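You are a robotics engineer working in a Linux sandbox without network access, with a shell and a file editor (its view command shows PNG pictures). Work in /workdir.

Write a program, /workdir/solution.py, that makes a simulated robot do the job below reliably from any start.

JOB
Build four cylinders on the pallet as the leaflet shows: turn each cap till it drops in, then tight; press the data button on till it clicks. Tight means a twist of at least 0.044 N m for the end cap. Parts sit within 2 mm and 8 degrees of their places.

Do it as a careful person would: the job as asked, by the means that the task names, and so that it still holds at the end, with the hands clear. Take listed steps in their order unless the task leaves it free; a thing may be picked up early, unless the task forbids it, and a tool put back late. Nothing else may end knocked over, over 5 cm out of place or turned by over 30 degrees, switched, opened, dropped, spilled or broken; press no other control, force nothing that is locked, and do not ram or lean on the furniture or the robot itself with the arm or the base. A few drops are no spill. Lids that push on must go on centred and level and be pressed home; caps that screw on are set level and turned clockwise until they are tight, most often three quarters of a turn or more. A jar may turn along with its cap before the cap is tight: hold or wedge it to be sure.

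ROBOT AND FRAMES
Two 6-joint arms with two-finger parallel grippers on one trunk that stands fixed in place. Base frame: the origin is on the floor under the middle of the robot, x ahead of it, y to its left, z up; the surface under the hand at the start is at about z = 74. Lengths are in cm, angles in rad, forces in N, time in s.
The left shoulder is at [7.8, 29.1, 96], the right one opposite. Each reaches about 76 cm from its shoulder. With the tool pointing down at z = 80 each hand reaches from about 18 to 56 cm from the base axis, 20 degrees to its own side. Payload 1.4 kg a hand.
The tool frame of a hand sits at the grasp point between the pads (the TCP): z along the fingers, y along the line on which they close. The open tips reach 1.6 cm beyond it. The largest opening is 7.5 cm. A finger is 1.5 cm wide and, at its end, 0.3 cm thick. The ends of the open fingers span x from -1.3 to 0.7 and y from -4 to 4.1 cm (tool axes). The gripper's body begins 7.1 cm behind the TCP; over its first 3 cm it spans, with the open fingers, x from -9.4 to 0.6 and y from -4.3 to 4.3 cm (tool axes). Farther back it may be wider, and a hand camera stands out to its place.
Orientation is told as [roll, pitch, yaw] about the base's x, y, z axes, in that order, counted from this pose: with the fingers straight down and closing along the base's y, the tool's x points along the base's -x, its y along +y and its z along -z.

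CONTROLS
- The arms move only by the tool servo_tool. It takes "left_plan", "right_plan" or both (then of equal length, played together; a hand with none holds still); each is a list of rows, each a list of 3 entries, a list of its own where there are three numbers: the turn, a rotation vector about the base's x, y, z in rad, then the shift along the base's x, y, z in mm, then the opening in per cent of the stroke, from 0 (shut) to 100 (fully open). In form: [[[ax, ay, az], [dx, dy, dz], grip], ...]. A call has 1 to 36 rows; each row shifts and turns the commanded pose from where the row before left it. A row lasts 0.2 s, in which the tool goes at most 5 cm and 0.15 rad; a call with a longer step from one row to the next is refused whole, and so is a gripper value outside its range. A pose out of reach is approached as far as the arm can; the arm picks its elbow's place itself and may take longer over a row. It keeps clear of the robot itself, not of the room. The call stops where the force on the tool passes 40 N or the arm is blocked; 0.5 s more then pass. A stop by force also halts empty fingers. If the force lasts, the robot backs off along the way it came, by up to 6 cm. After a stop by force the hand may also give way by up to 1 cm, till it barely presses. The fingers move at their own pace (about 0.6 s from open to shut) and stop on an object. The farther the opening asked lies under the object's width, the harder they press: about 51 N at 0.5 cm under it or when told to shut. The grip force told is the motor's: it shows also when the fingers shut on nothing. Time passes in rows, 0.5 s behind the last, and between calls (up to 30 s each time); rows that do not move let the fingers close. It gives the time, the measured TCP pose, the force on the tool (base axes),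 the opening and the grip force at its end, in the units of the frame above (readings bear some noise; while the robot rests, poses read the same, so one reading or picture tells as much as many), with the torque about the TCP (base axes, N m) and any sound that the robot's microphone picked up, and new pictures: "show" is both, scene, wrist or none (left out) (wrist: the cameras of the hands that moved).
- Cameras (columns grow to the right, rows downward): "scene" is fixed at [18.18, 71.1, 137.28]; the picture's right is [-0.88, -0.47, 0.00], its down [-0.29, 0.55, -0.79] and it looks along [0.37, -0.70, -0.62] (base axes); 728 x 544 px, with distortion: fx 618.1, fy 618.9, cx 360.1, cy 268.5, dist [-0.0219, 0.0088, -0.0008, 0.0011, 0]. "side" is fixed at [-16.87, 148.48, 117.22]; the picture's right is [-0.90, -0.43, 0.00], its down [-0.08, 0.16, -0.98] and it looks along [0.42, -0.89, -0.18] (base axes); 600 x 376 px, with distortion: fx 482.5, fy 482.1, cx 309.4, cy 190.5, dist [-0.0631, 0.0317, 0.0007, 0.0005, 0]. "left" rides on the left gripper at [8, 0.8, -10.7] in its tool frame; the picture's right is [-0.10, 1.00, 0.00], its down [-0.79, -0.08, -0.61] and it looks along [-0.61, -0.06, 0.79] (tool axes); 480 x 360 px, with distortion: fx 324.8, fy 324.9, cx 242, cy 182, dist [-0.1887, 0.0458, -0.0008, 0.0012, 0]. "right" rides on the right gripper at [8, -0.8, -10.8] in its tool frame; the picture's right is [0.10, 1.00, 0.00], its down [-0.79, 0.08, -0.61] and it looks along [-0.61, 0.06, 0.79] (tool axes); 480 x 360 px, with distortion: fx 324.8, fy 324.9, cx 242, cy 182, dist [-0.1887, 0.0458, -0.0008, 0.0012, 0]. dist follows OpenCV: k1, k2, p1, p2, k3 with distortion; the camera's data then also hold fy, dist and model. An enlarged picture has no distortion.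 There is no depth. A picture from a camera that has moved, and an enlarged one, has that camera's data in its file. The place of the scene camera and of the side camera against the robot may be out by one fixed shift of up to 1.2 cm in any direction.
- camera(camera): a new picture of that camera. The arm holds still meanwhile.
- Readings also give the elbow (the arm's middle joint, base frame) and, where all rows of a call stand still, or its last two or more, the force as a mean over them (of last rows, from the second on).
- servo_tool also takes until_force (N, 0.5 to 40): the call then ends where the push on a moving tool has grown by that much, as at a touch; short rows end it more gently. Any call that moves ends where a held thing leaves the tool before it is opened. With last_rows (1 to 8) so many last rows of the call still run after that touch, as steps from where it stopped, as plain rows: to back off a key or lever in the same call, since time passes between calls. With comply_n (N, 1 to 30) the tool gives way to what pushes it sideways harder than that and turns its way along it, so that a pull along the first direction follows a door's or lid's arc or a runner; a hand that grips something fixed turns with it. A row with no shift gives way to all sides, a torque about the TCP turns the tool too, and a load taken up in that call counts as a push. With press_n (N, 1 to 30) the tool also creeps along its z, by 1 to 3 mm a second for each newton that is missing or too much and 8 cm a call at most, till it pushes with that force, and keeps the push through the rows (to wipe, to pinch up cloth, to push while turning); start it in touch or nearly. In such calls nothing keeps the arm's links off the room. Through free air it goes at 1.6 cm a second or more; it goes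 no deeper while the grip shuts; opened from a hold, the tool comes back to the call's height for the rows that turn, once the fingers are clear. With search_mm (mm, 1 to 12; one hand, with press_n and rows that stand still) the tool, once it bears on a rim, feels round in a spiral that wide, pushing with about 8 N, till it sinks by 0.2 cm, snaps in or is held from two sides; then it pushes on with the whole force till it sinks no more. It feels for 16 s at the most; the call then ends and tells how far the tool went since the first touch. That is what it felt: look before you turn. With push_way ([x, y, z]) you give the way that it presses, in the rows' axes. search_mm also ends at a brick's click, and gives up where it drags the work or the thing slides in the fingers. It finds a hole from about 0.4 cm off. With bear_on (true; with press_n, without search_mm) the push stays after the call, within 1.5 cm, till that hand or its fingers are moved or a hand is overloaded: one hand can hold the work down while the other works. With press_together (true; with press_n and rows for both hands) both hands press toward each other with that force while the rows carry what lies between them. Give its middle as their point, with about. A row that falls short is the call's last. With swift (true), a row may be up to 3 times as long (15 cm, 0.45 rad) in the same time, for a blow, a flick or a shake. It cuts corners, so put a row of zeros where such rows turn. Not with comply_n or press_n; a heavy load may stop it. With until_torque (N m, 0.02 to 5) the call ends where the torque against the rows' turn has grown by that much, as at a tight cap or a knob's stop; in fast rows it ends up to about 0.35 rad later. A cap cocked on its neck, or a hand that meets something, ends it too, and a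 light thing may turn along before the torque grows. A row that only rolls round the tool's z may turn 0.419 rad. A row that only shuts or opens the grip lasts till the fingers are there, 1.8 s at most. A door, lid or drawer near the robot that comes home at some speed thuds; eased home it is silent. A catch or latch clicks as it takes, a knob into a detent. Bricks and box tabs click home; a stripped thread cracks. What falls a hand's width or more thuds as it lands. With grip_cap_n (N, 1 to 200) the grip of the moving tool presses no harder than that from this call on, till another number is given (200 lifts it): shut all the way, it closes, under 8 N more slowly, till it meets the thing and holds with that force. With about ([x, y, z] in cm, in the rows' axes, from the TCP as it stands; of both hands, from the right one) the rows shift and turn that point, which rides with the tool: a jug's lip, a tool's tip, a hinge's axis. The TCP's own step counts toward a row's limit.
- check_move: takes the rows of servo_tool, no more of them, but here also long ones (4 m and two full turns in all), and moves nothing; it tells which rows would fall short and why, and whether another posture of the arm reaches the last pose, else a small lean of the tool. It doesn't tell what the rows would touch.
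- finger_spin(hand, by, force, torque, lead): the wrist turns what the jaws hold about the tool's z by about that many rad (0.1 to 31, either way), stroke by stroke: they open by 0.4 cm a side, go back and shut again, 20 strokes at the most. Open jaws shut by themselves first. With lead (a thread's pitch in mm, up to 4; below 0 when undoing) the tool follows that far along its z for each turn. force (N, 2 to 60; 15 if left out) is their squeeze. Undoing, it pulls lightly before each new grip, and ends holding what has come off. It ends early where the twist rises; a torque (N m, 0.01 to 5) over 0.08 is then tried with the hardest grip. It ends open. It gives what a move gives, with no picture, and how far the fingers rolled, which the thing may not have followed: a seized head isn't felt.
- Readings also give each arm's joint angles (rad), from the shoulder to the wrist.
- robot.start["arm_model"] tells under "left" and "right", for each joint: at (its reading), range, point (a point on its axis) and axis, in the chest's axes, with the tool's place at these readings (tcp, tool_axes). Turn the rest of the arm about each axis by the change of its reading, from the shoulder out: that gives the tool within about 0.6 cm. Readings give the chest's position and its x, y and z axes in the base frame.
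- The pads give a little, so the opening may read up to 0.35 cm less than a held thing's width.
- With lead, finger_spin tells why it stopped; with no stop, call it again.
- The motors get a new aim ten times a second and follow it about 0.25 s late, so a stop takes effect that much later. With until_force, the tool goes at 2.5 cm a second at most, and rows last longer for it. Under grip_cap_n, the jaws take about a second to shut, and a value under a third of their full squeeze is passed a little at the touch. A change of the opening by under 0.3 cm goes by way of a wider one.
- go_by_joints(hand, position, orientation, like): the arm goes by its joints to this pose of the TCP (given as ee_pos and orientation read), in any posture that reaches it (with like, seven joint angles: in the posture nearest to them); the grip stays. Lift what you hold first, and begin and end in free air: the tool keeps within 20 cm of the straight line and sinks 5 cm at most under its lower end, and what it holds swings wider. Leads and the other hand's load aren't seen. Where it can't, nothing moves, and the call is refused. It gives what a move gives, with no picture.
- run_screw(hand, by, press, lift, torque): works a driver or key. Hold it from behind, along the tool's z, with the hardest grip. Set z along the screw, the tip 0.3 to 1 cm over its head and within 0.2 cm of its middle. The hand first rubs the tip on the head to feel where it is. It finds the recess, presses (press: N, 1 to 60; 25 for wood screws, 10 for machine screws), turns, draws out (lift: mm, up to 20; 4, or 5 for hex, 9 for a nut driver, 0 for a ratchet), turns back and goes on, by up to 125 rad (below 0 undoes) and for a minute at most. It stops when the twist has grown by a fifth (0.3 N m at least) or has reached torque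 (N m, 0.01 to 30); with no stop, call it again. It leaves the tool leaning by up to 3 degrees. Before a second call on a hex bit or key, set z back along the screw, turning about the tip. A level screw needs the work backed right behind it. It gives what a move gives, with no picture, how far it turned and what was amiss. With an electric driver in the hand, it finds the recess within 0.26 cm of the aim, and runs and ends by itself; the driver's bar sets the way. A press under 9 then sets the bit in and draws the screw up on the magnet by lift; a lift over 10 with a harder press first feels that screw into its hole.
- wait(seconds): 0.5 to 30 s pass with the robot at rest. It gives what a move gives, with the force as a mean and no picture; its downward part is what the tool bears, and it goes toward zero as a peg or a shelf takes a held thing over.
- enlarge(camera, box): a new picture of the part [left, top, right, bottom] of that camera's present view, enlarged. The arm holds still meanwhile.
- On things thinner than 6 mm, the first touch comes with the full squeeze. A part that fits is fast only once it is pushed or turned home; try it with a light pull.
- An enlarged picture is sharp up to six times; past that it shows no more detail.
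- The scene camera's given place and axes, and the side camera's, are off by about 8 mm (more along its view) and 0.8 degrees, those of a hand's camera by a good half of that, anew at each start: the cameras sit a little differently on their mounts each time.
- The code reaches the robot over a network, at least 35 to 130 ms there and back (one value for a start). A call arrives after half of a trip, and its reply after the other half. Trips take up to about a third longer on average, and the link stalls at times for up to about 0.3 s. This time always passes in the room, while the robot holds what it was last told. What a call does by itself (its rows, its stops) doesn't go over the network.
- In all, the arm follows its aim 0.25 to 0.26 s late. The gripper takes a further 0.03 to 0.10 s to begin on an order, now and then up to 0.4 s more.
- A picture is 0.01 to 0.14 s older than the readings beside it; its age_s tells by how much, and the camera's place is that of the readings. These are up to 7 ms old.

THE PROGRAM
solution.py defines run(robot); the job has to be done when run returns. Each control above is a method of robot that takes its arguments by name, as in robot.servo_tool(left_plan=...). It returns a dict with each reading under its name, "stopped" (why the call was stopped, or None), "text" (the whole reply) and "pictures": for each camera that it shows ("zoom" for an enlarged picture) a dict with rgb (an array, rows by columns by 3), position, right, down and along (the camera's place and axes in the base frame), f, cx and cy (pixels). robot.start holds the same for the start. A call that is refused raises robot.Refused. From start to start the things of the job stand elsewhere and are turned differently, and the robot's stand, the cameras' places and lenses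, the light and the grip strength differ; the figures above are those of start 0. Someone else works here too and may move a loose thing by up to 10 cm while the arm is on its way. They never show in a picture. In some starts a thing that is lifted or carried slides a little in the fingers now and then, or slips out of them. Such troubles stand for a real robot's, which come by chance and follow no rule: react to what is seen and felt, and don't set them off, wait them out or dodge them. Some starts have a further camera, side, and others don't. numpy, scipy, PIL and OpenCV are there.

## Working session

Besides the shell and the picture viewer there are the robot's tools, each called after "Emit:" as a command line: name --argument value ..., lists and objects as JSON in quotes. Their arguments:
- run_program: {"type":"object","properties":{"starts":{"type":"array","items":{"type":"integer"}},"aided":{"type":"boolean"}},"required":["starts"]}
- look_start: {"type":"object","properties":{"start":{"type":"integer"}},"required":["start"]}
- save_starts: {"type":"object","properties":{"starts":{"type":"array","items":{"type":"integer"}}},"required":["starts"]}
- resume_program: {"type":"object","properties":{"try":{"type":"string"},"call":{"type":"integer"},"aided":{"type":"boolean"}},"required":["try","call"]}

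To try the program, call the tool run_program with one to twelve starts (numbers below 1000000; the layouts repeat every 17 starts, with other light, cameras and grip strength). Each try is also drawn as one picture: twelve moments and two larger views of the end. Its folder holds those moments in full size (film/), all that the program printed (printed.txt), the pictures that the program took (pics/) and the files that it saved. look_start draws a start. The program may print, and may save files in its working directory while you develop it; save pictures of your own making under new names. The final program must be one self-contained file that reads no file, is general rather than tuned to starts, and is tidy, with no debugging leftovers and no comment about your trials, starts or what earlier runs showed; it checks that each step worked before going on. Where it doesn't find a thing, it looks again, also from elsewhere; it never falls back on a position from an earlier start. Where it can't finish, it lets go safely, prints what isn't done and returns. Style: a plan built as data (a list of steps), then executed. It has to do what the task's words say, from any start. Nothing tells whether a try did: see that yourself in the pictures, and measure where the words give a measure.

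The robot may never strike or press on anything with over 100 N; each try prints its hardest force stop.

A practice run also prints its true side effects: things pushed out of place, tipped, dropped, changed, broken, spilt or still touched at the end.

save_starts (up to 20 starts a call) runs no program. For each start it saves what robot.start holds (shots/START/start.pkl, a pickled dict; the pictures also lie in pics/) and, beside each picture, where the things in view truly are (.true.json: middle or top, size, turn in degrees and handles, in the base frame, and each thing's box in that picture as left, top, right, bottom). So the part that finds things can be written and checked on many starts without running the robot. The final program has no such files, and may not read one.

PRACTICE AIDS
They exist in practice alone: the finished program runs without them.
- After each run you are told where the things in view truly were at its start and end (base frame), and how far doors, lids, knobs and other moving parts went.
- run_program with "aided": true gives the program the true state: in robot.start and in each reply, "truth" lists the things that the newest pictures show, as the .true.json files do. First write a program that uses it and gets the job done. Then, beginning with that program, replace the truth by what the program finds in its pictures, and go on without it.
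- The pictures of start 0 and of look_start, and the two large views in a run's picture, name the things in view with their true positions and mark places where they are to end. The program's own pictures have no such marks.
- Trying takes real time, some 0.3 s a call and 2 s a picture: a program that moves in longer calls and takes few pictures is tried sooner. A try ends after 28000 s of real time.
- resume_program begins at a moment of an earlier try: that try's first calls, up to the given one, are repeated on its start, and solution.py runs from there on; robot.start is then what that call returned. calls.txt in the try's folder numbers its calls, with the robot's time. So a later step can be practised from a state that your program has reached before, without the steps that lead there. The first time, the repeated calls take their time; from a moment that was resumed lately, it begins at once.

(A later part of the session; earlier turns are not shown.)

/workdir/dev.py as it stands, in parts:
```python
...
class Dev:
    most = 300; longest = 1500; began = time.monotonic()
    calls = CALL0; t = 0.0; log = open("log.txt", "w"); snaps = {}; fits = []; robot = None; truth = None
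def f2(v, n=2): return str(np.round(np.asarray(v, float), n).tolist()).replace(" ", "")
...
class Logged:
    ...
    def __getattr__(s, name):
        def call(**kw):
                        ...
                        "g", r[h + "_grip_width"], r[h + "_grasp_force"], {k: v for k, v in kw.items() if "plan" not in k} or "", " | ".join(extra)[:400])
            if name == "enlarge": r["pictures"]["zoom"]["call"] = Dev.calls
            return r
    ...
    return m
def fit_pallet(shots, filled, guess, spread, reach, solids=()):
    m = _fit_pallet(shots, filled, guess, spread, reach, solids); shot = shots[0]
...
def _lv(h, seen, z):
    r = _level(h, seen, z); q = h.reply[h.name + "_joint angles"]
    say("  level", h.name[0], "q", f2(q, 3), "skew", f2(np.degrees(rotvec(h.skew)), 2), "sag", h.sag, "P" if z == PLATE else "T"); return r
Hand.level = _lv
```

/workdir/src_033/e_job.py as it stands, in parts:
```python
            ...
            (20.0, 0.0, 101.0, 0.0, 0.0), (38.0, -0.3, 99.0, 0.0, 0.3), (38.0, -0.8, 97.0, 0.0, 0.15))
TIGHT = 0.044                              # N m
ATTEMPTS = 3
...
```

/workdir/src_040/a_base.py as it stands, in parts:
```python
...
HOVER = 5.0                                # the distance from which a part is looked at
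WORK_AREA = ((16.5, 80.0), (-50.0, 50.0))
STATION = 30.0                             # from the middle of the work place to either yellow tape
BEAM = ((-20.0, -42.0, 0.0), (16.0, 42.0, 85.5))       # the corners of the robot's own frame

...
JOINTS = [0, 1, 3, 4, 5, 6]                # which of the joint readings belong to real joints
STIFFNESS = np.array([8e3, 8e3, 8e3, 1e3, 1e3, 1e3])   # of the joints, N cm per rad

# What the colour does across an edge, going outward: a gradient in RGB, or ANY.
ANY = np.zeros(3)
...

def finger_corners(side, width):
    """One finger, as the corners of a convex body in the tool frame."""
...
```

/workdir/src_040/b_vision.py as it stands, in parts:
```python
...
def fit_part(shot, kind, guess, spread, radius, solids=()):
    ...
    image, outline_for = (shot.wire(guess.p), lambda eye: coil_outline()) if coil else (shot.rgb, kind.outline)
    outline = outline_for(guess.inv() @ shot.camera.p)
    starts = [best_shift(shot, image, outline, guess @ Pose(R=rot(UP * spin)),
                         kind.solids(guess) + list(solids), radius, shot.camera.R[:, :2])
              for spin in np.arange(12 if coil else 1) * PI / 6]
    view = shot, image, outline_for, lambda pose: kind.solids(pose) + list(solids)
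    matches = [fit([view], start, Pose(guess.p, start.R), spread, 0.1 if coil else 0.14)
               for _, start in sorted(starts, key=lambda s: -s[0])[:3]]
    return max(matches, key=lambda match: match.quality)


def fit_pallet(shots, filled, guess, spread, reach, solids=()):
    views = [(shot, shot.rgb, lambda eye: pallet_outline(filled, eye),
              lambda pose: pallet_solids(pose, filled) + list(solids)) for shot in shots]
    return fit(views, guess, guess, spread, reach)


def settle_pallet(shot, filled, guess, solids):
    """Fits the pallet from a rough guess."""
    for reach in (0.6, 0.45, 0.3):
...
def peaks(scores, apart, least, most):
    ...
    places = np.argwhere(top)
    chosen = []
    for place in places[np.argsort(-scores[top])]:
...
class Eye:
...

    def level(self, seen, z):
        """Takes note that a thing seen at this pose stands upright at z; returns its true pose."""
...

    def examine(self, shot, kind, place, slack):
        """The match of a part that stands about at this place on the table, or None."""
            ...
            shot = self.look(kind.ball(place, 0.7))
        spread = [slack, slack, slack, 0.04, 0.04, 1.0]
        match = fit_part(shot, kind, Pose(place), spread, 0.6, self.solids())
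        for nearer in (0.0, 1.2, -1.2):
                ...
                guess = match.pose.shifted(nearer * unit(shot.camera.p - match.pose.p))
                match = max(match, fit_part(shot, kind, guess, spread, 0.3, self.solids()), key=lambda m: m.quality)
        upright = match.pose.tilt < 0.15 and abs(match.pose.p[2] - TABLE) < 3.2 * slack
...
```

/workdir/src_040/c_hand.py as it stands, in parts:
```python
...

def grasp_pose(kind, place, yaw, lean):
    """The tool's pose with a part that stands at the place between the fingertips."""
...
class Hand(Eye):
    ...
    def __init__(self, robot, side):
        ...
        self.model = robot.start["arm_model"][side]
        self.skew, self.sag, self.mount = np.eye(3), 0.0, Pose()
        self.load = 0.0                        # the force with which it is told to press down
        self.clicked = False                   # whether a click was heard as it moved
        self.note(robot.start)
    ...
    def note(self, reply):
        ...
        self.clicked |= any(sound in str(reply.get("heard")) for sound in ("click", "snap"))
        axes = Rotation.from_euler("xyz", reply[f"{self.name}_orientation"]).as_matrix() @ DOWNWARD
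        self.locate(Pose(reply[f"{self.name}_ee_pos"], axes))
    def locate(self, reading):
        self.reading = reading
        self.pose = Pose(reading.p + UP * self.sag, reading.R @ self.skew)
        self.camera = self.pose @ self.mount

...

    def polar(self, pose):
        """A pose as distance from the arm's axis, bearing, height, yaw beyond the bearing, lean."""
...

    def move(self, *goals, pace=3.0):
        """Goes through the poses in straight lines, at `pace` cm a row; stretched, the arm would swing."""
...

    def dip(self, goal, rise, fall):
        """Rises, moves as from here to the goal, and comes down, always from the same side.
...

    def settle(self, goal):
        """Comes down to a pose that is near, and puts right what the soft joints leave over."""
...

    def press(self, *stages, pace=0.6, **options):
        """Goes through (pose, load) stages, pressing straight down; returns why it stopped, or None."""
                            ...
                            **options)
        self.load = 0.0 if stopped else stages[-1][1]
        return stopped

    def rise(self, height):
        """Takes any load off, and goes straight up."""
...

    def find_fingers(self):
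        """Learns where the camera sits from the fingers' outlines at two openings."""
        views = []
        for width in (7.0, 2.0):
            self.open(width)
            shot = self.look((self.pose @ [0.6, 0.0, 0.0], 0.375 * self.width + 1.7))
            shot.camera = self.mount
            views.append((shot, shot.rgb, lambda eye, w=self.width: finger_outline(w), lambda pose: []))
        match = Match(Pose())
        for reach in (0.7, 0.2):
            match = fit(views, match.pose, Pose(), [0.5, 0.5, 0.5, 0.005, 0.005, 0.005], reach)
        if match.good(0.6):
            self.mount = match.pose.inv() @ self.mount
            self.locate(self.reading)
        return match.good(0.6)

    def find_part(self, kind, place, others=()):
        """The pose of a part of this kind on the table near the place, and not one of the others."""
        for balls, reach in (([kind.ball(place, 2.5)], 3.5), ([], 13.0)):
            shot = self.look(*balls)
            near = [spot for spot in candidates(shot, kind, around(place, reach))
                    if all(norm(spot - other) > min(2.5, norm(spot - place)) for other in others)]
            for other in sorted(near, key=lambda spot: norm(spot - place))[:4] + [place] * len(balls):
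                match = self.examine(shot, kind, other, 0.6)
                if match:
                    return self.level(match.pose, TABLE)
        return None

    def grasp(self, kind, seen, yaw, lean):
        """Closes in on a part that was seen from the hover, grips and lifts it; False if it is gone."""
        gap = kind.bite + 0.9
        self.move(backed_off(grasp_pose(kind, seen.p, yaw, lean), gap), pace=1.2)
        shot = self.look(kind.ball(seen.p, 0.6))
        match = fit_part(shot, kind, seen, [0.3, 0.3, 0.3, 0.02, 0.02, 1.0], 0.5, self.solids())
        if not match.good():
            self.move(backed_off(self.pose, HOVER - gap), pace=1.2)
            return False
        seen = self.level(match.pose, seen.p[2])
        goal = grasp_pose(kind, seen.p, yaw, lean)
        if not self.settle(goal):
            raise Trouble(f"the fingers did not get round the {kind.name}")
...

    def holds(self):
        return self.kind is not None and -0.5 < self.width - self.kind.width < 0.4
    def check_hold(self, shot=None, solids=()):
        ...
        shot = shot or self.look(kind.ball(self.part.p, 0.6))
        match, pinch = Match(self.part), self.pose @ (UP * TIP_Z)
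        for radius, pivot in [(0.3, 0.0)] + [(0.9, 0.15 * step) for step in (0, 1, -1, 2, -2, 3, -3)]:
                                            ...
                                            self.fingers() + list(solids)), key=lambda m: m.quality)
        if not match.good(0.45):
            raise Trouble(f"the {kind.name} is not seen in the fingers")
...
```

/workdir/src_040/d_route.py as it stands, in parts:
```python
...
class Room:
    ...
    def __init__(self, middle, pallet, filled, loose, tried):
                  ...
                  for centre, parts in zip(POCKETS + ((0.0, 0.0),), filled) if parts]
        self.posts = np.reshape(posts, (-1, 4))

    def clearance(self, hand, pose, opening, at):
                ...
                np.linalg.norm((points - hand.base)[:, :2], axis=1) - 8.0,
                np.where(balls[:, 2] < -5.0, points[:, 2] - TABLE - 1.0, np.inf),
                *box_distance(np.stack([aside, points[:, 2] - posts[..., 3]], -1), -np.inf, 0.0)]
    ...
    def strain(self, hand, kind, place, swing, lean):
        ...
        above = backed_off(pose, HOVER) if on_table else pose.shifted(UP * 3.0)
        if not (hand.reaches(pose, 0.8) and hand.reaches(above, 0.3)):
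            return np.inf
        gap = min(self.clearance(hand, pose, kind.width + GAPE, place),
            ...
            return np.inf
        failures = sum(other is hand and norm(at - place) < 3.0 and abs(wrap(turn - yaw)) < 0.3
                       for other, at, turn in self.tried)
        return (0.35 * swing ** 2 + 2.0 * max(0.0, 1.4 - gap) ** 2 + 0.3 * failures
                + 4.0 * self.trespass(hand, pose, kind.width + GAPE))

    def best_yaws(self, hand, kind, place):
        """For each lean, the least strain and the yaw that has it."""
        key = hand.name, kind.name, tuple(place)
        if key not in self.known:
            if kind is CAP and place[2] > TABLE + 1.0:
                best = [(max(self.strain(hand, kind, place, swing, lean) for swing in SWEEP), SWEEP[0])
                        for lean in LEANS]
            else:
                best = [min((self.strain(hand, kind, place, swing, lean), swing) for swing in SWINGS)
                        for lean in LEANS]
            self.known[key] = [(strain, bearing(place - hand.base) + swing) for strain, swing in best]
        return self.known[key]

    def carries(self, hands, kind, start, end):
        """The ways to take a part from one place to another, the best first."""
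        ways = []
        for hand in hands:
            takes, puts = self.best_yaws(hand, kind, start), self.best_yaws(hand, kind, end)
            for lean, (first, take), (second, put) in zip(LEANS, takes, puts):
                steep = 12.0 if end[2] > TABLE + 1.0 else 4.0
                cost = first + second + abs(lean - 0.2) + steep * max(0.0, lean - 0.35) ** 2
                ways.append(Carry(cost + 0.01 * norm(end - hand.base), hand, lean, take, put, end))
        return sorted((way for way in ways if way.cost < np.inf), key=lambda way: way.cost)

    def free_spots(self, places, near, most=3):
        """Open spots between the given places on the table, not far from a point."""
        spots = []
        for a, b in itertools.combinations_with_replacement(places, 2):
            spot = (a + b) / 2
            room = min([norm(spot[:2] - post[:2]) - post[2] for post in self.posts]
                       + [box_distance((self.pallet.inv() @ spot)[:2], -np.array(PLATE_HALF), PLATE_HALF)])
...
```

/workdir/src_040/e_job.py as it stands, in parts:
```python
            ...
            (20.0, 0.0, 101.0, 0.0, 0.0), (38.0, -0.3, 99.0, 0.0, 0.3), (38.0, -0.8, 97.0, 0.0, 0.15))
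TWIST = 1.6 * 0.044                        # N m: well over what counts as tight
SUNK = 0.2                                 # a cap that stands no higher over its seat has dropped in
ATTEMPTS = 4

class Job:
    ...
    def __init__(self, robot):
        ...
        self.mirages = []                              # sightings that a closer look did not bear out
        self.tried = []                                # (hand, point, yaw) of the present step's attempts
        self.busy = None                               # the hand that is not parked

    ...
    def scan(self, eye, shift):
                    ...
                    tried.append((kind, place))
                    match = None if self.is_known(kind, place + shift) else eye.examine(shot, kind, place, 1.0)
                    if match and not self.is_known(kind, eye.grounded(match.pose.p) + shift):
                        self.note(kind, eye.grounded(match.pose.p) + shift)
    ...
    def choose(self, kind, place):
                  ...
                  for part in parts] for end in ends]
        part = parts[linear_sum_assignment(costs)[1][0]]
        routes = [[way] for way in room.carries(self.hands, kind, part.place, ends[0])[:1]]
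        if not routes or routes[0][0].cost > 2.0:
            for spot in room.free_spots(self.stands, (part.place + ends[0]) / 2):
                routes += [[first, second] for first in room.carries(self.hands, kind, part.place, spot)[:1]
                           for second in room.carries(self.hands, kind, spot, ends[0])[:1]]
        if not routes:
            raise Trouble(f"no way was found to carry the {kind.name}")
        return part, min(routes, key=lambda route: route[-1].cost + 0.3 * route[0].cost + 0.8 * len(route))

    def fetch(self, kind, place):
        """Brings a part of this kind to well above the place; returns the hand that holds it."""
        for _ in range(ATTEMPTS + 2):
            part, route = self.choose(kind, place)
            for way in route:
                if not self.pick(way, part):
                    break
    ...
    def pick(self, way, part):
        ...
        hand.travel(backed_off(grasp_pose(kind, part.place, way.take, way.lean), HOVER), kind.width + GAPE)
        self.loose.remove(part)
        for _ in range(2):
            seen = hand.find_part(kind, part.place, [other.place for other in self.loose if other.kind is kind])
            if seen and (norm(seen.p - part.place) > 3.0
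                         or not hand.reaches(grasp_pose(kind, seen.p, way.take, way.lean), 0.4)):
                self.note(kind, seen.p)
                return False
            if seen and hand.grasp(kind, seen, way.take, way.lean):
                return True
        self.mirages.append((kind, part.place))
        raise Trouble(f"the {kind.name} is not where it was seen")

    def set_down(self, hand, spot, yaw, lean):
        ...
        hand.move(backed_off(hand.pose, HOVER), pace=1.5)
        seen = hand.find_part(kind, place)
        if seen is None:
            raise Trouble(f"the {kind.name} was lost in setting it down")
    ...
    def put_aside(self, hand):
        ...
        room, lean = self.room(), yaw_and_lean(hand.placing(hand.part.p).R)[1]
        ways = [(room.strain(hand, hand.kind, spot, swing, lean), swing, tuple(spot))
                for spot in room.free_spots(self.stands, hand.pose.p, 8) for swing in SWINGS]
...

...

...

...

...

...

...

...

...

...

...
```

```bash
cd /workdir && grep -h "out of reach" runs/040*/log.txt | grep -v "joint 4" | cut -c1-300 | awk 'NR%6==1' | head -8; cat > e1.py <<'E'
exec(open('ed.py').read())
# ---------------------------------------------------------------- base
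sub(A,'BEAM = ((-20.0, -42.0, 0.0), (16.0, 42.0, 85.5))       # the corners of the robot\'s own frame',
      'BEAM = ((-20.0, -42.0, 80.0), (16.0, 42.0, 85.5))      # the corners of the frame that bears the arms')
sub(A,'WORK_AREA = ((16.5, 80.0), (-50.0, 50.0))','WORK_AREA = ((15.5, 80.0), (-50.0, 50.0))')
sub(A,'''# What the colour does''','''PLAY = np.radians([0.5, 1.0, 1.5, 3.0, 3.0, 3.0])      # how far the joints may stand off their readings

# What the colour does''')
sub(A,'N cm per rad\n\nPLAY','N cm per rad\nPLAY')
sub(A,'''def finger_corners(''','''def pallet_screen(pose, filled):
    """The pallet and what stands on it, taken generously, as what hides the table behind."""
    hx, hy = np.add(PLATE_HALF, 0.5)
    body = solid(pose @ list(itertools.product((-hx, hx), (-hy, hy), (TABLE - PLATE, 0.3))))
    return [body] + [drum(pose @ Pose(np.r_[centre, 0.0]), 2.5, 0.0, 2.5)
                     for centre, parts in zip(POCKETS, filled) if parts]


def finger_corners(''')
# ---------------------------------------------------------------- vision
between(B,'    outline = outline_for(guess.inv() @ shot.camera.p)\n    starts','def fit_pallet(','''    view = shot, image, outline_for, lambda pose: kind.solids(pose) + list(solids)
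    reach = 0.1 if coil else 0.14
    matches = [fit([view], guess, guess, spread, reach)]
    if not matches[0].good(0.8):
        outline = outline_for(guess.inv() @ shot.camera.p)
        starts = [best_shift(shot, image, outline, guess @ Pose(R=rot(UP * spin)),
                             kind.solids(guess) + list(solids), radius, shot.camera.R[:, :2])
                  for spin in np.arange(12 if coil else 1) * PI / 6]
        matches += [fit([view], start, Pose(guess.p, start.R), spread, reach)
                    for _, start in sorted(starts, key=lambda s: -s[0])[:3]]
    return max(matches, key=lambda match: match.quality)


''')
sub(B,'def examine(self, shot, kind, place, slack):','def examine(self, shot, kind, place, slack, screen):')
sub(B,'''        spread = [slack, slack, slack, 0.04, 0.04, 1.0]
        match = fit_part(shot, kind, Pose(place), spread, 0.6, self.solids())''','''        spread, solids = [slack, slack, slack, 0.04, 0.04, 1.0], self.solids() + screen
        match = fit_part(shot, kind, Pose(place), spread, 0.6, solids)''')
sub(B,'fit_part(shot, kind, guess, spread, 0.3, self.solids()), key','fit_part(shot, kind, guess, spread, 0.3, solids), key')
# ---------------------------------------------------------------- hand
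sub(C,'''def grasp_pose(''','''def joint_angles(model, angles, wanted):
    """The joint angles, found from these, at which the model's tool comes closest to the pose."""
    weights = np.repeat([1.0, 20.0], 3)
    for _ in range(14):
        tool, jacobian = linkage(model, angles)
        slopes = jacobian * weights[:, None]
        miss = np.r_[wanted.p - tool.p, rotvec(wanted.R @ tool.R.T)] * weights
        step = np.linalg.solve(slopes.T @ slopes + 4.0 * np.eye(6), slopes.T @ miss)
        angles = angles + step / max(1.0, np.abs(step).max() / 0.35)
        if np.abs(step).max() < 0.005:
            break
    return angles


def grasp_pose(''')
sub(C,'''        self.skew, self.sag, self.mount = np.eye(3), 0.0, Pose()
        self.load = 0.0                        # the force with which it is told to press down
''','''        self.offsets, self.doubt = np.zeros(6), np.diag(PLAY ** 2)     # of the joints from their readings
        self.learnt_at = np.full(6, np.inf)    # the joint angles at which these were last learnt
        self.skew, self.sag, self.mount = np.eye(3), 0.0, Pose()       # what they leave unexplained
        self.load = 0.0                        # the force with which it is told to press down
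        self.give = 10.5                       # how far it may be aimed beyond what it presses on
''')
sub(C,'''        axes = Rotation.from_euler(''','''        self.angles = np.array(reply[f"{self.name}_joint angles"])[JOINTS]
        axes = Rotation.from_euler(''')
sub(C,'''        self.pose = Pose(reading.p + UP * self.sag, reading.R @ self.skew)
''','''        told, true = (linkage(self.model, self.angles + offsets)[0] for offsets in (0.0, self.offsets))
        pose = reading @ told.inv() @ true
        self.pose = Pose(pose.p + UP * self.sag, pose.R @ self.skew)
''')
between(C,'    def level(self, seen, z):','    def polar(','''    def learn(self, seen, z, noise):
        """Updates the joints' offsets, as a Kalman filter does, by a thing that stands upright at z."""
        jacobian = linkage(self.model, self.angles + self.offsets)[1]
        lever = np.cross(jacobian[3:].T, seen.p - self.pose.p)
        slopes = np.vstack([jacobian[3:5], jacobian[2] + lever[:, 2]])
        miss = np.r_[rotvec(turn_onto(seen.axis, UP))[:2], z - seen.p[2]]
        spread = slopes @ self.doubt @ slopes.T + np.diag(noise ** 2)
        spread *= max(1.0, miss @ np.linalg.solve(spread, miss) / 9.0)     # a wild one counts less
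        gain = self.doubt @ slopes.T @ np.linalg.inv(spread)
        self.offsets = self.offsets + gain @ miss
        self.doubt = self.doubt - gain @ slopes @ self.doubt + np.diag((0.01 * PLAY) ** 2)
        self.learnt_at = self.angles
        self.locate(self.reading)

    def level(self, seen, z):
        news, seen = min(1.0, np.abs(self.angles - self.learnt_at).max() / 0.4), self.pose.inv() @ seen
        self.skew, self.sag = np.eye(3), 0.0
        self.locate(self.reading)
        if news > 0.2:
            noise = np.array([0.008, 0.008, 0.2] if z == PLATE else [0.02, 0.02, 0.35])
            self.learn(self.pose @ seen, z, noise / np.sqrt(news))
        turn = turn_onto((self.pose @ seen).axis, UP)
        self.skew = rot(rotvec(self.pose.R.T @ turn @ self.pose.R))
        self.sag = z - (self.pose @ seen).turned(turn, self.pose.p).p[2]
        self.locate(self.reading)
        return self.pose @ seen

    def posture(self, pose):
        """For a pose of the tool: the wrist's distance from the shoulder, its bend past its end, its roll."""
        wrist = pose @ [-4.4, 0.0, -16.65] - self.base
        out = unit(wrist * [1, 1, 0])
        lean = np.arctan2(pose.axis @ out, -pose.axis[2])
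        far = wrist @ out - 2.0 - 7.38 * np.sin(lean)
        high = wrist[2] + 7.38 * np.cos(lean)
        span = np.hypot(far, high)
        elbow = np.arccos(np.clip((span ** 2 + 25.23 ** 2 - 26.4 ** 2) / (2 * span * 25.23), -1.0, 1.0))
        bend = np.arctan2(high, far) - elbow - lean - 0.21 - self.offsets[3]
        return span, bend, wrap(yaw_and_lean(pose.R)[0] - bearing(out))

    def reaches(self, pose, spare):
        """Whether the joints can take the tool there, with `spare` cm of the arm's length left."""
        span, bend, roll = self.posture(pose)
        return bool(14.0 < span < 51.4 - spare and bend < -0.04 * spare and abs(roll) < 1.85)

    def unease(self, pose):
        """A cost for coming near the end of the arm's stretch or of the wrist's bend."""
        span, bend, _ = self.posture(pose)
        return 0.2 * max(0.0, span - 47.0) ** 2 + 12.0 * max(0.0, bend + 0.12)

''')
between(C,'    def move(self, *goals','    def dip(','''    def aim(self, goal, load=0.0):
        """The reading to send the soft arm to, so that the tool is at the goal and presses down so hard."""
        angles = self.angles + self.offsets
        angles = joint_angles(self.model, angles, linkage(self.model, angles)[0] @ self.pose.inv() @ goal)
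        true, jacobian = linkage(self.model, angles)
        wrench = -load * np.r_[UP, np.cross(TIP_Z * goal.axis, UP)]
        told, _ = linkage(self.model, angles - self.offsets + jacobian.T @ wrench / STIFFNESS)
        return Pose(goal.p - UP * self.sag, goal.R @ self.skew.T) @ true.inv() @ told

    def move(self, *goals, pace=3.0):
        """Goes through the poses in straight lines, at `pace` cm a row; stretched, the arm would swing."""
        way, rows = [self.reading] + [self.aim(goal) for goal in goals], []
        for a, b in zip(way, way[1:]):
            span = max(self.posture(a)[0], self.posture(b)[0])
            rows += rows_between(a, b, min(pace, np.interp(span, [45.0, 49.0], [3.0, 1.2])))
        stopped = self.send(rows)
        if stopped:
            raise Trouble(f"the {self.name} arm was stopped: {stopped}")

''')
between(C,'    def settle(self, goal):','    def press(','''    def settle(self, goal, leeway=0.0):
        """Comes down to a pose that is near, and puts right what the soft joints leave over."""
        self.move(goal, pace=0.8)
        for slack in np.linspace(0.2, 0.45, 10):
            off = self.pose.p - goal.p
            say("grasp err", off)
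            if norm(off[:2]) > slack or off[2] < -0.7 * slack - leeway:
                self.dip(goal, 1.8, 1.6)
            elif off[2] > 0.5 * slack + leeway:
                self.move(self.pose.shifted(-UP * min(0.65 * off[2], 0.5)), pace=0.3)
            else:
                return True
        return False

    def strongest(self, goal):
        """The hardest that the fingertips can press at the goal."""
        return 10.0 * self.give / norm(self.aim(goal, 10.0).p - self.aim(goal).p)

''')
sub(C,'''        self.load = 0.0 if stopped else stages[-1][1]
''','''        self.load = 0.0 if stopped else stages[-1][1]
        if "blocked" in (stopped or ""):
            self.give = max(0.87 * self.give, 7.5)
''')
between(C,'    def find_fingers(self):','    def holds(self)','''    def find_fingers(self):
        """Fits the fingers' outlines at two openings; the match shows how the camera sits off its place."""
        views = []
        for width in (7.0, 2.0):
            self.open(width)
            shot = self.look((self.pose @ [0.6, 0.0, 0.0], 0.375 * self.width + 1.7))
            shot.camera = self.told_mount
            views.append((shot, shot.rgb, lambda eye, w=self.width: finger_outline(w), lambda pose: []))
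        match = Match(Pose())
        for reach in (0.7, 0.2):
            match = fit(views, match.pose, Pose(), [0.5, 0.5, 0.5, 0.005, 0.005, 0.005], reach)
        say("fingers", self.name, match.pose.p, match.quality)
        return match

    def calibrate(self, poses):
        """Learns where the camera sits, from the first of these poses at which the fingers show well."""
        best = Match(Pose())
        for pose in poses:
            if not best.good(0.75):
                self.travel(pose)
                best = max(best, self.find_fingers(), key=lambda match: match.quality)
        if not best.good(0.55):
            raise Trouble(f"the {self.name} hand's camera does not show its fingers")
        self.mount = best.pose.inv() @ self.told_mount
        self.locate(self.reading)

    def find_part(self, kind, place, screen, others=()):
        """The pose of a part of this kind on the table near the place, and not one of the others."""
        for balls, reach in (([kind.ball(place, 2.5)], 3.5), ([], 13.0)):
            shot = self.look(*balls)
            near = [spot for spot in candidates(shot, kind, around(place, reach))
                    if all(norm(spot - other) > min(2.5, norm(spot - place)) for other in others)]
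            for other in sorted(near, key=lambda spot: norm(spot - place))[:4] + [place] * len(balls):
                match = self.examine(shot, kind, other, 0.6, screen)
                if match:
                    return self.level(match.pose, TABLE)
        return None

    def grasp(self, kind, seen, yaw, lean, screen):
        """Closes in on a part that was seen from the hover, grips and lifts it; False if it is gone."""
        gap = kind.bite + 0.9
        self.move(backed_off(grasp_pose(kind, seen.p, yaw, lean), gap), pace=1.2)
        shot = self.look(kind.ball(seen.p, 0.6))
        match = fit_part(shot, kind, seen, [0.3, 0.3, 0.3, 0.02, 0.02, 1.0], 0.5, self.solids() + screen)
        if not match.good():
            self.move(backed_off(self.pose, HOVER - gap), pace=1.2)
            return False
        seen = self.level(match.pose, TABLE)
        if not self.settle(grasp_pose(kind, seen.p, yaw, lean)):
            raise Trouble(f"the fingers did not get round the {kind.name}")
        self.opening = 0.0
        self.rest(6, grip_cap_n=kind.squeeze)
        self.kind, self.grip = kind, self.pose.inv() @ seen
        self.move(backed_off(self.pose, 2.5), pace=1.0)
        self.check_hold(solids=screen)
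        return True

''')
between(C,'        match, pinch = Match(self.part), self.pose @','        if not match.good(0.45):','''        solids, pinch = self.fingers() + list(solids), self.pose @ (UP * TIP_Z)
        match = fit_part(shot, kind, self.part, [0.3, 0.3, 0.3, 0.06, 0.06, 1.0], 0.3, solids)
        for pivot in 0.15 * np.array([0, 1, -1, 2, -2, 3, -3]):
            if not match.good(0.7):            # it may have slid or pivoted
                guess = self.part.turned(rot(pivot * self.pose.R[:, 1]), pinch)
                other = fit_part(shot, kind, guess, [0.9, 0.9, 0.9, 0.06, 0.06, 1.0], 0.9, solids)
                between = abs((self.pose.inv() @ other.pose @ (UP * (kind.height - kind.bite)))[1]) < 0.25
                if between and other.good(max(0.72, match.quality + 0.15)):
                    match = other
''')
# ---------------------------------------------------------------- routes
between(D,'LEANS = ','GAPE = ','''LEANS = np.r_[np.arange(-0.6, 0.85, 0.1), 0.85, 0.9]
STEEPEST = 0.82                            # with more lean the camera is too low to see into the pallet
SWINGS = np.arange(-1.75, 1.76, 0.25)      # the hand's yaw beyond the line from its shoulder
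NOTCH = PI / 6                             # how much farther a cap is turned for each try on its barrel
''')
sub(D,'''        self.posts = np.reshape(posts, (-1, 4))
''','''        self.posts, self.screen = np.reshape(posts, (-1, 4)), pallet_screen(pallet, filled)
''')
sub(D,'points[:, 2] - TABLE - 1.0, np.inf)','points[:, 2] - TABLE - 0.5, np.inf)')
sub(D,'''        if not (hand.reaches(pose, 0.8) and hand.reaches(above, 0.3)):
''','''        if not (hand.reaches(pose, 0.8) and hand.reaches(above, 0.3) and (on_table or lean < STEEPEST)):
''')
between(D,'        failures = sum(','    def carries(','''        failures = sum(other is hand and norm(at - place) < 3.0 and abs(wrap(turn - yaw)) < 0.3
                       for other, at, turn in self.tried)
        strain = (0.35 * swing ** 2 + 2.0 * max(0.0, 1.4 - gap) ** 2 + 0.3 * failures
                  + max(hand.unease(pose), hand.unease(above))
                  + 4.0 * self.trespass(hand, pose, kind.width + GAPE))
        if on_table and norm(place - self.pallet.p) < 22.0:
            rim = place + circle(kind.radius, kind.height / 2)
            strain += 6.0 * hidden(rim, backed_off(pose, 2.0) @ hand.mount.p, self.screen).mean() ** 2
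        return strain

    def sweep(self, hand, place, lean):
        """The strain of the best range of swings for turning a cap at the place, and these swings."""
        ranges = [NOTCH * (notches / 2 - np.arange(notches + 1)) for notches in (3, 2, 1)]
        return min(((max(self.strain(hand, CAP, place, swing, lean) for swing in swings[[0, -1]])
                     + 0.7 * (4 - len(swings)), swings) for swings in ranges), key=lambda pair: pair[0])

    def stance(self, hand, kind, place, swing, lean):
        """A swing and a lean, as near to these as may be, at which the hand is at ease at the place."""
        return min(itertools.product(swing * np.array([1.0, 0.85, 0.7, 0.55]), LEANS[LEANS > lean - 0.06]),
                   key=lambda way: self.strain(hand, kind, place, *way) + 4.0 * norm(np.subtract(way, (swing, lean))))

    def best_yaws(self, hand, kind, place):
        """For each lean, the least strain and the yaw that has it."""
        key = hand.name, kind.name, tuple(place)
        if key not in self.known:
            if kind is CAP and place[2] > TABLE + 1.0:
                best = [(strain, swings[0]) for strain, swings in (self.sweep(hand, place, lean) for lean in LEANS)]
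            else:
                straight = wrap(-bearing(place - hand.base))       # square to the beam
                best = [min((self.strain(hand, kind, place, swing, lean), swing) for swing in [*SWINGS, straight])
                        for lean in LEANS]
            self.known[key] = [(strain, bearing(place - hand.base) + swing) for strain, swing in best]
        return self.known[key]

''')
between(D,'                steep = 12.0','                ways.append','''                cost = first + second + abs(lean - 0.2) + 4.0 * max(0.0, lean - 0.35) ** 2
                if end[2] > TABLE + 1.0:       # a fit is seen best with a little lean
                    cost += 8.0 * max(0.0, lean - 0.35) ** 2 + 6.0 * max(0.0, 0.1 - lean)
''')
between(D,'    def free_spots(','        chosen = []','''    def free_spots(self, places, near, most, least_room):
        """Open spots between the given places on the table, the roomy and the near ones first."""
        spots = []
        for a, b in itertools.combinations_with_replacement(places, 2):
            spot = (a + b) / 2
            room = min([norm(spot[:2] - post[:2]) - post[2] for post in self.posts]
                       + [box_distance((self.pallet.inv() @ spot)[:2], -np.array(PLATE_HALF), PLATE_HALF)])
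            if room > least_room and 24.0 < spot[0] < self.pallet.p[0] + 4.0 and abs(spot[1] - self.middle) < 25.0:
                spots.append((norm(spot - near) - 3.0 * min(room, 7.0), len(spots), spot))
''')
# ---------------------------------------------------------------- job
sub(J,'ATTEMPTS = 4','ATTEMPTS = 6')
sub(J,'''        self.busy = None  ''','''        self.taken_from = None                         # where the part that is held stood
        self.unseen = None                             # a place on which its last part did not show
        self.busy = None  ''')
sub(J,'''        tried = []
        area''','''        tried, screen = [], pallet_screen(self.pallet.shifted(-shift), self.filled)
        area''')
sub(J,'''                    match = None if self.is_known(kind, place + shift) else eye.examine(shot, kind, place, 1.0)
''','''                    match = not self.is_known(kind, place + shift) and eye.examine(shot, kind, place, 1.0, screen)
''')
between(J,'        part = parts[linear_sum_assignment','    def fetch(','''        part = parts[linear_sum_assignment(costs)[1][0]]
        inward = unit(np.array([38.0, self.middle, TABLE]) - part.place)
        for doubt in (0.0, 1.0, 2.0):          # at the edge of the reach, a closer look has to decide
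            start = part.place + doubt * inward
            routes = [[way] for way in room.carries(self.hands, kind, start, ends[0])[:1]]
            if not routes or routes[0][0].cost > 2.0:
                for spot in room.free_spots(self.stands, (start + ends[0]) / 2, 4, kind.radius + 2.0):
                    routes += [[first, second] for first in room.carries(self.hands, kind, start, spot)[:1]
                               for second in room.carries(self.hands, kind, spot, ends[0])[:1]]
            if routes:
                part.place = start
                return part, min(routes, key=lambda route: route[-1].cost + 0.3 * route[0].cost + 0.8 * len(route))
        self.loose.remove(part)
        raise Trouble(f"no way was found to carry the {kind.name}")

''')
between(J,'        self.loose.remove(part)\n        for _ in range(2):','        self.mirages.append','''        self.loose.remove(part)
        screen = pallet_screen(self.pallet, self.filled)
        for _ in range(2):
            seen = hand.find_part(kind, part.place, screen, [other.place for other in self.loose if other.kind is kind])
            if seen and (norm(seen.p - part.place) > 3.0
                         or not hand.reaches(grasp_pose(kind, seen.p, way.take, way.lean), 0.3)):
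                self.note(kind, seen.p)
                return False
            self.taken_from = seen.p if seen else None
            if seen and hand.grasp(kind, seen, way.take, way.lean, screen):
                return True
''')
sub(J,'seen = hand.find_part(kind, place)\n','seen = hand.find_part(kind, place, pallet_screen(self.pallet, self.filled))\n')
between(J,'        ways = [(room.strain(hand, hand.kind','        strain, swing, spot = min','''        spots = room.free_spots(self.stands, hand.pose.p, 10, hand.kind.radius + 1.2) + [self.taken_from]
        ways = [(room.strain(hand, hand.kind, spot, swing, lean) + 0.05 * rank, swing, tuple(spot))
                for rank, spot in enumerate(spots) for swing in SWINGS]
''')
between(J,'    def hover(self','    def let_go(','''    def hover(self, hand, place, off, aim, slack, sunk=0.0):
        """Brings the held part from one offset to just over the other; returns where it has got to."""
        clear, swing = 0.4, 1.2
        for slack in slack + 0.015 * np.arange(9):
            miss = off - aim - UP * clear
            goal = hand.placing(hand.part.p - miss * (0.7 if norm(miss[:2]) < 0.15 else 1.0))
            if yaw_and_lean(goal.R)[1] > STEEPEST + 0.15 or not hand.reaches(goal.shifted(UP * swing), 0.0):
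                raise Trouble(f"the {hand.kind.name} lies too askew in the fingers")
            hand.dip(goal, swing + sunk, swing)
            off, sunk = self.offset(hand, place), 0.0
            say("hover", hand.kind.name, off, np.degrees(hand.part.axis[:2]), aim)
            if norm((off - aim)[:2]) < slack and off[2] < 1.4 and hand.part.tilt < 0.04:
                return off
        if norm((off - aim)[:2]) > 0.3 or off[2] > 1.4 or hand.part.tilt > 0.07:
            raise Trouble(f"the {hand.kind.name} could not be held over its place")
        return off

    def try_in(self, hand, place):
        """Centres the held part just over its place and lowers it, till it goes in."""
        kind = hand.kind
        depth = kind.mouth - kind.let_go
        off, drift, sunk = self.offset(hand, place), np.zeros(3), 0.0
        for misses in range(12):
            aim = -drift / (misses + 0.6) + 0.06 * (misses > 3) * heading(2.4 * misses)
            off = self.hover(hand, place, off, aim, 0.07, sunk)
            sunk = max(off[2] + depth, 0.0)
            hand.move(hand.pose.shifted(-UP * sunk), pace=0.4)
            landed = self.offset(hand, place)
            say("peck", kind.name, landed, np.degrees(hand.part.axis[:2]), tr(hand.part.p))
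            if landed[2] < -0.4 * depth:
                return
            ray = hand.part.p - hand.camera.p  # resting on the rim, it shows exactly where it came down
            drift += np.clip(landed - landed[2] * ray / ray[2] - off, -0.12, 0.12) * [1, 1, 0]
        hand.move(hand.pose.shifted(UP * (sunk + 0.9)), pace=0.8)
        raise Trouble(f"the {kind.name} would not go in")

''')
sub(J,'''        way = min(ways, key=lambda way: way.cost - (way.hand is self.busy))
''','''        way = min(ways, key=lambda way: way.cost - (way.hand is self.busy))
        self.tried += [(way.hand, home, way.put)] * (kind is not CAP)
''')
between(J,'        match = max((fit_part(shot, kind, guess, [0.1, 0.1, 0.4','        return match.pose, match.pose.p[2]','''        match = max((fit_part(shot, kind, guess, [0.1, 0.1, 0.4, 0.04, 0.04, 1.0], 0.5, solids)
                     for guess in guesses), key=lambda m: m.weight)
        say("inspect", kind.name, match.pose.p - home.p, np.degrees(match.pose.axis[:2]), match.quality, match.samples, has_its_colour(shot, kind, match.pose), tr(home.p))
        if not match.good(0.5) or (kind is CAP and not has_its_colour(shot, kind, match.pose)):
            self.unseen = place
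            raise Trouble(f"the {kind.name} is not seen on its place")
''')
sub(J,'''returns their pose and its top."""''','''returns their pose, its top, the load."""''')
sub(J,'''        touch = Pose(top - tips, axes)
''','''        touch = Pose(top - tips, axes)
        load = min(load, hand.strongest(touch))
''')
sub(J,'        return touch, top\n','        return touch, top, load\n')
between(J,'    def twist(self','    def lay_cap(','''    def twist(self, hand, place, lean, load):
        """Presses both fingertips on the cap and turns them clockwise; True if the cap held them up."""
        swing = min(0.6, self.sweep(hand, place, lean)[0] + 0.1)
        touch, top, load = self.bear_on(hand, place, self.facing(hand, place) + swing, lean, load)
        for angle in np.linspace(0.0, 2 * swing, int(2 * swing / 0.33) + 2)[1:]:
            goal = touch.turned(rot(-UP * angle), top)
            stopped = hand.press((goal, load), pace=0.9, until_torque=np.clip(0.0058 * load, 1.2 * TIGHT, 1.6 * TIGHT))
            say("turned", np.degrees(self.facing(hand, place) + swing - yaw_and_lean(hand.pose.R)[0]), hand.pose.p - goal.p, hand.reply[hand.name + "_force"], hand.reply[hand.name + "_wrist_torque"], tr(top), stopped)
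            if stopped or norm((hand.pose.p - goal.p)[:2]) > 0.5:      # the tips must stay on the cap
                break
        hand.rise(2.5)
        return "torque" in (stopped or "")

    def facing(self, hand, place):
        return bearing(self.spot(place, 0.0) - hand.base)

    def sweep(self, hand, place, lean):
        """The swings, in clockwise order, at which the hand can work on the cap of a place."""
        return self.room().sweep(hand, self.spot(place, CAP.seat), min(lean, STEEPEST - 0.01))[1]

    def pinch(self, hand, place, side, lean):
        """Closes the fingers lightly on a barrel and its cap: being equally wide, they line up."""
        barrel = self.filled[place][0]
        swing, lean = self.room().stance(hand, barrel, self.spot(place, 0.0), side * PI / 4, min(lean, STEEPEST))
        yaw = self.facing(hand, place) + swing
        hand.opening = barrel.width + 2.2
        hand.move(grasp_pose(barrel, self.spot(place, 2.6), yaw, lean), pace=1.8)
        self.track_pallet(hand)
        if not hand.settle(grasp_pose(barrel, self.spot(place, barrel.seat + 0.3), yaw, lean), 0.2):
            raise Trouble("the fingers did not get round the barrel")
        hand.opening = 0.0
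        hand.rest(4, grip_cap_n=8.0)
        say("pinched", hand.width, tr(self.spot(place, 0.0)))
        hand.open(barrel.width + 2.2)
        hand.move(hand.pose.shifted(UP * 3.2), pace=1.2)
        say("unpinched", tr(self.spot(place, 0.0)))

''')
sub(J,'TWIST = 1.6 * 0.044                        # N m: well over what counts as tight','TIGHT = 0.044                              # N m')
between(J,'        for hand in self.hands:\n            hand.travel(hand.mirrored(*PARK))\n            if not','        self.pallet = self.find_pallet(self.scene)','''        for hand in self.hands:
            hand.travel(hand.mirrored(*PARK))
        for hand in self.hands:
            hand.calibrate([hand.mirrored(*pose) for pose in (PARK,) + LOOKOUTS[:3]])
            hand.travel(hand.mirrored(*PARK))
''')
sub(J,'''            if not (self.try_in(hand, place, 4) or self.try_in(hand, place, 4)):
                raise Trouble(f"the {kind.name} would not go in")
''','''            self.try_in(hand, place)
''')
between(J,'        for _ in range(9):\n            cap, height','    def get_clear','''        sweep = self.sweep(hand, place, lean)
        for _ in range(10):
            cap, height = self.inspect(hand, place)
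            swing = wrap(yaw_and_lean(hand.pose.R)[0] - self.facing(hand, place))
            if height > SUNK and cap.tilt > 0.045:
                hand.move(hand.pose.shifted(UP * 2.0), pace=1.2)
                for side in (1, -1) if swing > 0 else (-1, 1):
                    self.pinch(hand, place, side, lean)
                cap, height = self.inspect(hand, place)
                swing = wrap(yaw_and_lean(hand.pose.R)[0] - self.facing(hand, place))
            if height <= SUNK:
                hand.move(hand.pose.shifted(UP * 2.0), pace=1.2)
                return
            # The cap is the same every four notches, so three notches back are as one onward.
            start, end = min(zip(sweep, np.roll(sweep, -1) if len(sweep) == 4 else sweep[1:]),
                             key=lambda turn: 0.02 * abs(turn[0] - swing) + (cap.tilt > 0.045)
                             * abs(cap.axis @ heading(self.facing(hand, place) + turn[0] + PI / 2)))
            if self.lift_cap(hand, place, cap, self.facing(hand, place) + start, lean):
                raised = hand.pose.shifted(UP * 0.6)
                hand.move(raised, raised.turned(rot(UP * (end - start)), hand.part.p), pace=1.5)
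                self.lay_cap(hand, place)
        raise Trouble("the end cap would not drop in")

    def tighten(self, step):
        """Turns the cap till it has twice in a row held the fingers up with more twist than is asked."""
        hand, _, lean = self.attend(step.place)
        held = []
        for load in (14.0, 14.0, 14.0, 14.0, 14.0, 17.0, 17.0, 20.0, 20.0):
            held.append(self.twist(hand, step.place, lean, load))
            if held[-2:] == [True, True]:
                break
        if self.inspect(hand, step.place)[1] > SUNK or held[-2:] != [True, True]:
            raise Trouble("the end cap did not get tight")

    # ---- going through the plan

''')
sub(J,'''        self.survey(lambda: not self.missing())
        for hand in self.hands:
            self.empty(hand)
''','''        place, self.unseen = self.unseen, None
        kind = None if place is None else self.filled[place].pop()
        try:
            self.survey(lambda: not self.missing())
        finally:
            if kind in self.missing():         # as it has not turned up on the table, it is there after all
                self.filled[place].append(kind)
        for hand in self.hands:
            self.empty(hand)
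''')
s=open('dev.py').read()
s=s.replace('''"skew", f2(np.degrees(rotvec(h.skew)), 2), "sag"''','''"offs", f2(np.degrees(h.offsets), 1), "skew", f2(np.degrees(rotvec(h.skew)), 2), "sag"''')
s=s.replace('''            if name == "enlarge": r''','''            for t in things():
                c = np.array(t["centre"]); key = t["name"]
                if any(k in key for k in ("barrel", "piston", "spring", "cap", "data", "pallet")) and (c[2] < 75.45 or "pallet" in key or t.get("tilt", 0) > 25):
                    if not any(k == key and norm(c - p) < 1.0 for k, p in Dev.places): Dev.places.append((key, c)); say("PLACE", key, c, t.get("tilt"))
            if name == "enlarge": r''').replace('robot = None; truth = None','robot = None; truth = None; places = []')
open('dev.py','w').write(s)
E
python3 e1.py && python3 build.py final && python3 t6.py | head -18
```

```text
[853 830s]     l 4 d [0.0,0.0,3.0] w [0.0,0.0,0.0] -> [61.9,9.17,82.9] F [-6.9,2.7,-1.5] T [-0.05,-0.13,-0.01] g 1.94 0.1  left hand out of reach, approached as far as the arm can: row 1 (row 1: the arm is stretched; short by 0.5 cm and 0.0 rad)
[814 870s] GAVE UP 15 end cap at pocket 1 the end cap is out of reach
[1321 1402s]     r 14 d [-0.07,0.38,-5.29] w [-0.06,0.05,-0.02] -> [43.2,6.81,86.79] F [-1.6,-1.5,2.6] T [0.05,-0.08,-0.02] g 6.24 0.1  right hand out of reach, approached as far as the arm can: row 2 (row 2: the arm can't take that pose from this posture; short by 0.7 cm and 0.0 rad)
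[1431 1570s]     r 3 d [-0.0,0.0,1.28] w [0.0,0.0,-0.0] -> [43.59,7.41,85.13] F [-1.2,-0.4,1.1] T [0.07,-0.05,0.02] g 2.95 0.0  right hand out of reach, approached as far as the arm can: row 2 (row 2: the arm can't take that pose from this posture; short by 0.6 cm and 0.0 rad)
[1095 1321s]     r 12 d [1.38,0.74,-4.05] w [-0.02,0.02,0.0] -> [46.57,2.34,87.6] F [1.0,0.9,-1.0] T [-0.01,-0.01,0.02] g 3.87 28.2  right hand out of reach, approached as far as the arm can: row 2 (row 2: the arm can't take that pose from this posture; short by 0.8 cm and 0.0 rad) | stops so far: 1
[1120 1348s]     r 6 d [2.41,3.13,-2.69] w [-0.04,-0.08,-0.39] -> [47.28,3.67,84.58] F [0.6,-0.2,-0.4] T [-0.02,0.05,0.0] g 1.96 0.1 {'until_torque': 0.0704} right hand out of reach, approached as far as the arm can: row 2 (row 2: the arm can't take that pose from this posture; short by 1.0 cm and 0
wide-bore barrel
17    --          |    --          |    --          |    --          |    --          |    --          |    --          |    --         
18  1.5 -0.5  0.0 |  1.6 -0.5  0.0 |  1.4 -0.5 -0.0 |  1.4 -0.5  0.0 |  1.3 -0.5  0.0 |  1.2 -0.5 -0.0 |  4.9 -0.6 -0.0 |  7.1 -0.5 -0.1
19  0.4 -0.5  0.2 |  0.3 -0.5 -0.1 |  0.3 -0.5  0.0 |  0.2 -0.5 -0.1 |  0.1 -0.5 -0.2 |  0.0 -0.5 -0.1 |  2.9 -0.5 -0.3 |  5.2 -0.5 -0.1
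20  0.2 -0.5 -0.4 |  0.2 -0.5 -0.3 |  0.1 -0.5 -0.5 |  0.1 -0.5 -0.3 |  0.0 -0.5 -0.4 |  0.0 -0.5 -0.3 |  1.7 -0.5 -0.5 |  4.4 -0.3 -0.4
22  0.0 -0.4 -0.8 |  0.0 -0.5 -1.0 |  0.0 -0.5 -0.9 |  0.0 -0.5 -0.8 |  0.0 -0.5 -0.6 |  0.0 -0.5 -0.3 |  1.0 -0.5 -1.0 |  4.1 -0.2 -0.4
large piston
17    --          |    --          |    --          |    --          |    --          |    --          |    --          |    --         
18  1.2 -0.5  0.0 |  1.2 -0.5  0.0 |  1.1 -0.5  0.0 |  1.0 -0.5  0.0 |  0.9 -0.5  0.0 |  0.8 -0.5 -0.0 |  2.2 -0.6 -0.3 |  7.0 -0.5 -0.0
19  0.3 -0.5  0.4 |  0.2 -0.5 -0.3 |  0.2 -0.5 -0.2 |  0.1 -0.5 -0.4 |  0.1 -0.5 -0.2 |  0.0 -0.5 -0.1 |  1.0 -0.5 -0.5 |  5.3 -0.6 -0.9
20  0.0 -0.4  0.9 |  0.0 -0.5 -0.8 |  0.0 -0.5 -1.0 |  0.0 -0.5 -0.8 |  0.0 -0.5 -0.6 |  0.0 -0.5 -0.3 |  0.5 -0.5 -1.0 |  4.2 -0.4 -0.9
22  0.0 -0.3 -1.1 |  0.0 -0.5 -1.0 |  0.0 -0.5 -0.9 |  0.0 -0.5 -0.8 |  0.0 -0.5 -0.6 |  0.0 -0.5 -0.3 |  0.2  0.8  1.8 |  4.1 -0.4 -1.2
end cap
17    --          |    --          |    --          |    --          |    --          |    --          |    --          |    --         
18  1.5 -0.5  0.0 |  1.6 -0.5  0.0 |  1.4 -0.5 -0.0 |  1.4 -0.5  0.0 |  1.3 -0.5  0.0 |  1.2 -0.5 -0.0 |  5.2 -0.5 -0.0 |  7.3 -0.5 -0.1
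19  0.9 -0.5 -0.2 |  0.9 -0.5 -0.1 |  0.8 -0.5 -0.2 |  0.8 -0.5 -0.1 |  0.6 -0.5 -0.2 |  0.6 -0.5 -0.1 |  3.4 -0.5 -0.3 |  5.9 -0.5 -0.4
20  0.2 -0.4  0.4 |  0.2 -0.4 -0.3 |  0.2 -0.4 -0.2 |  0.1 -0.4 -0.3 |  0.0 -0.4 -0.4 |  0.0 -0.4 -0.3 |  2.0 -0.4 -0.5 |  4.7 -0.3 -0.4
22  0.0 -0.4 -0.8 |  0.0 -0.4 -1.0 |  0.0 -0.4 -0.9 |  0.0 -0.4 -0.8 |  0.0 -0.4 -0.6 |  0.0 -0.4 -0.3 |  1.2 -0.4 -1.0 |  4.4 -0.4 -0.9
```

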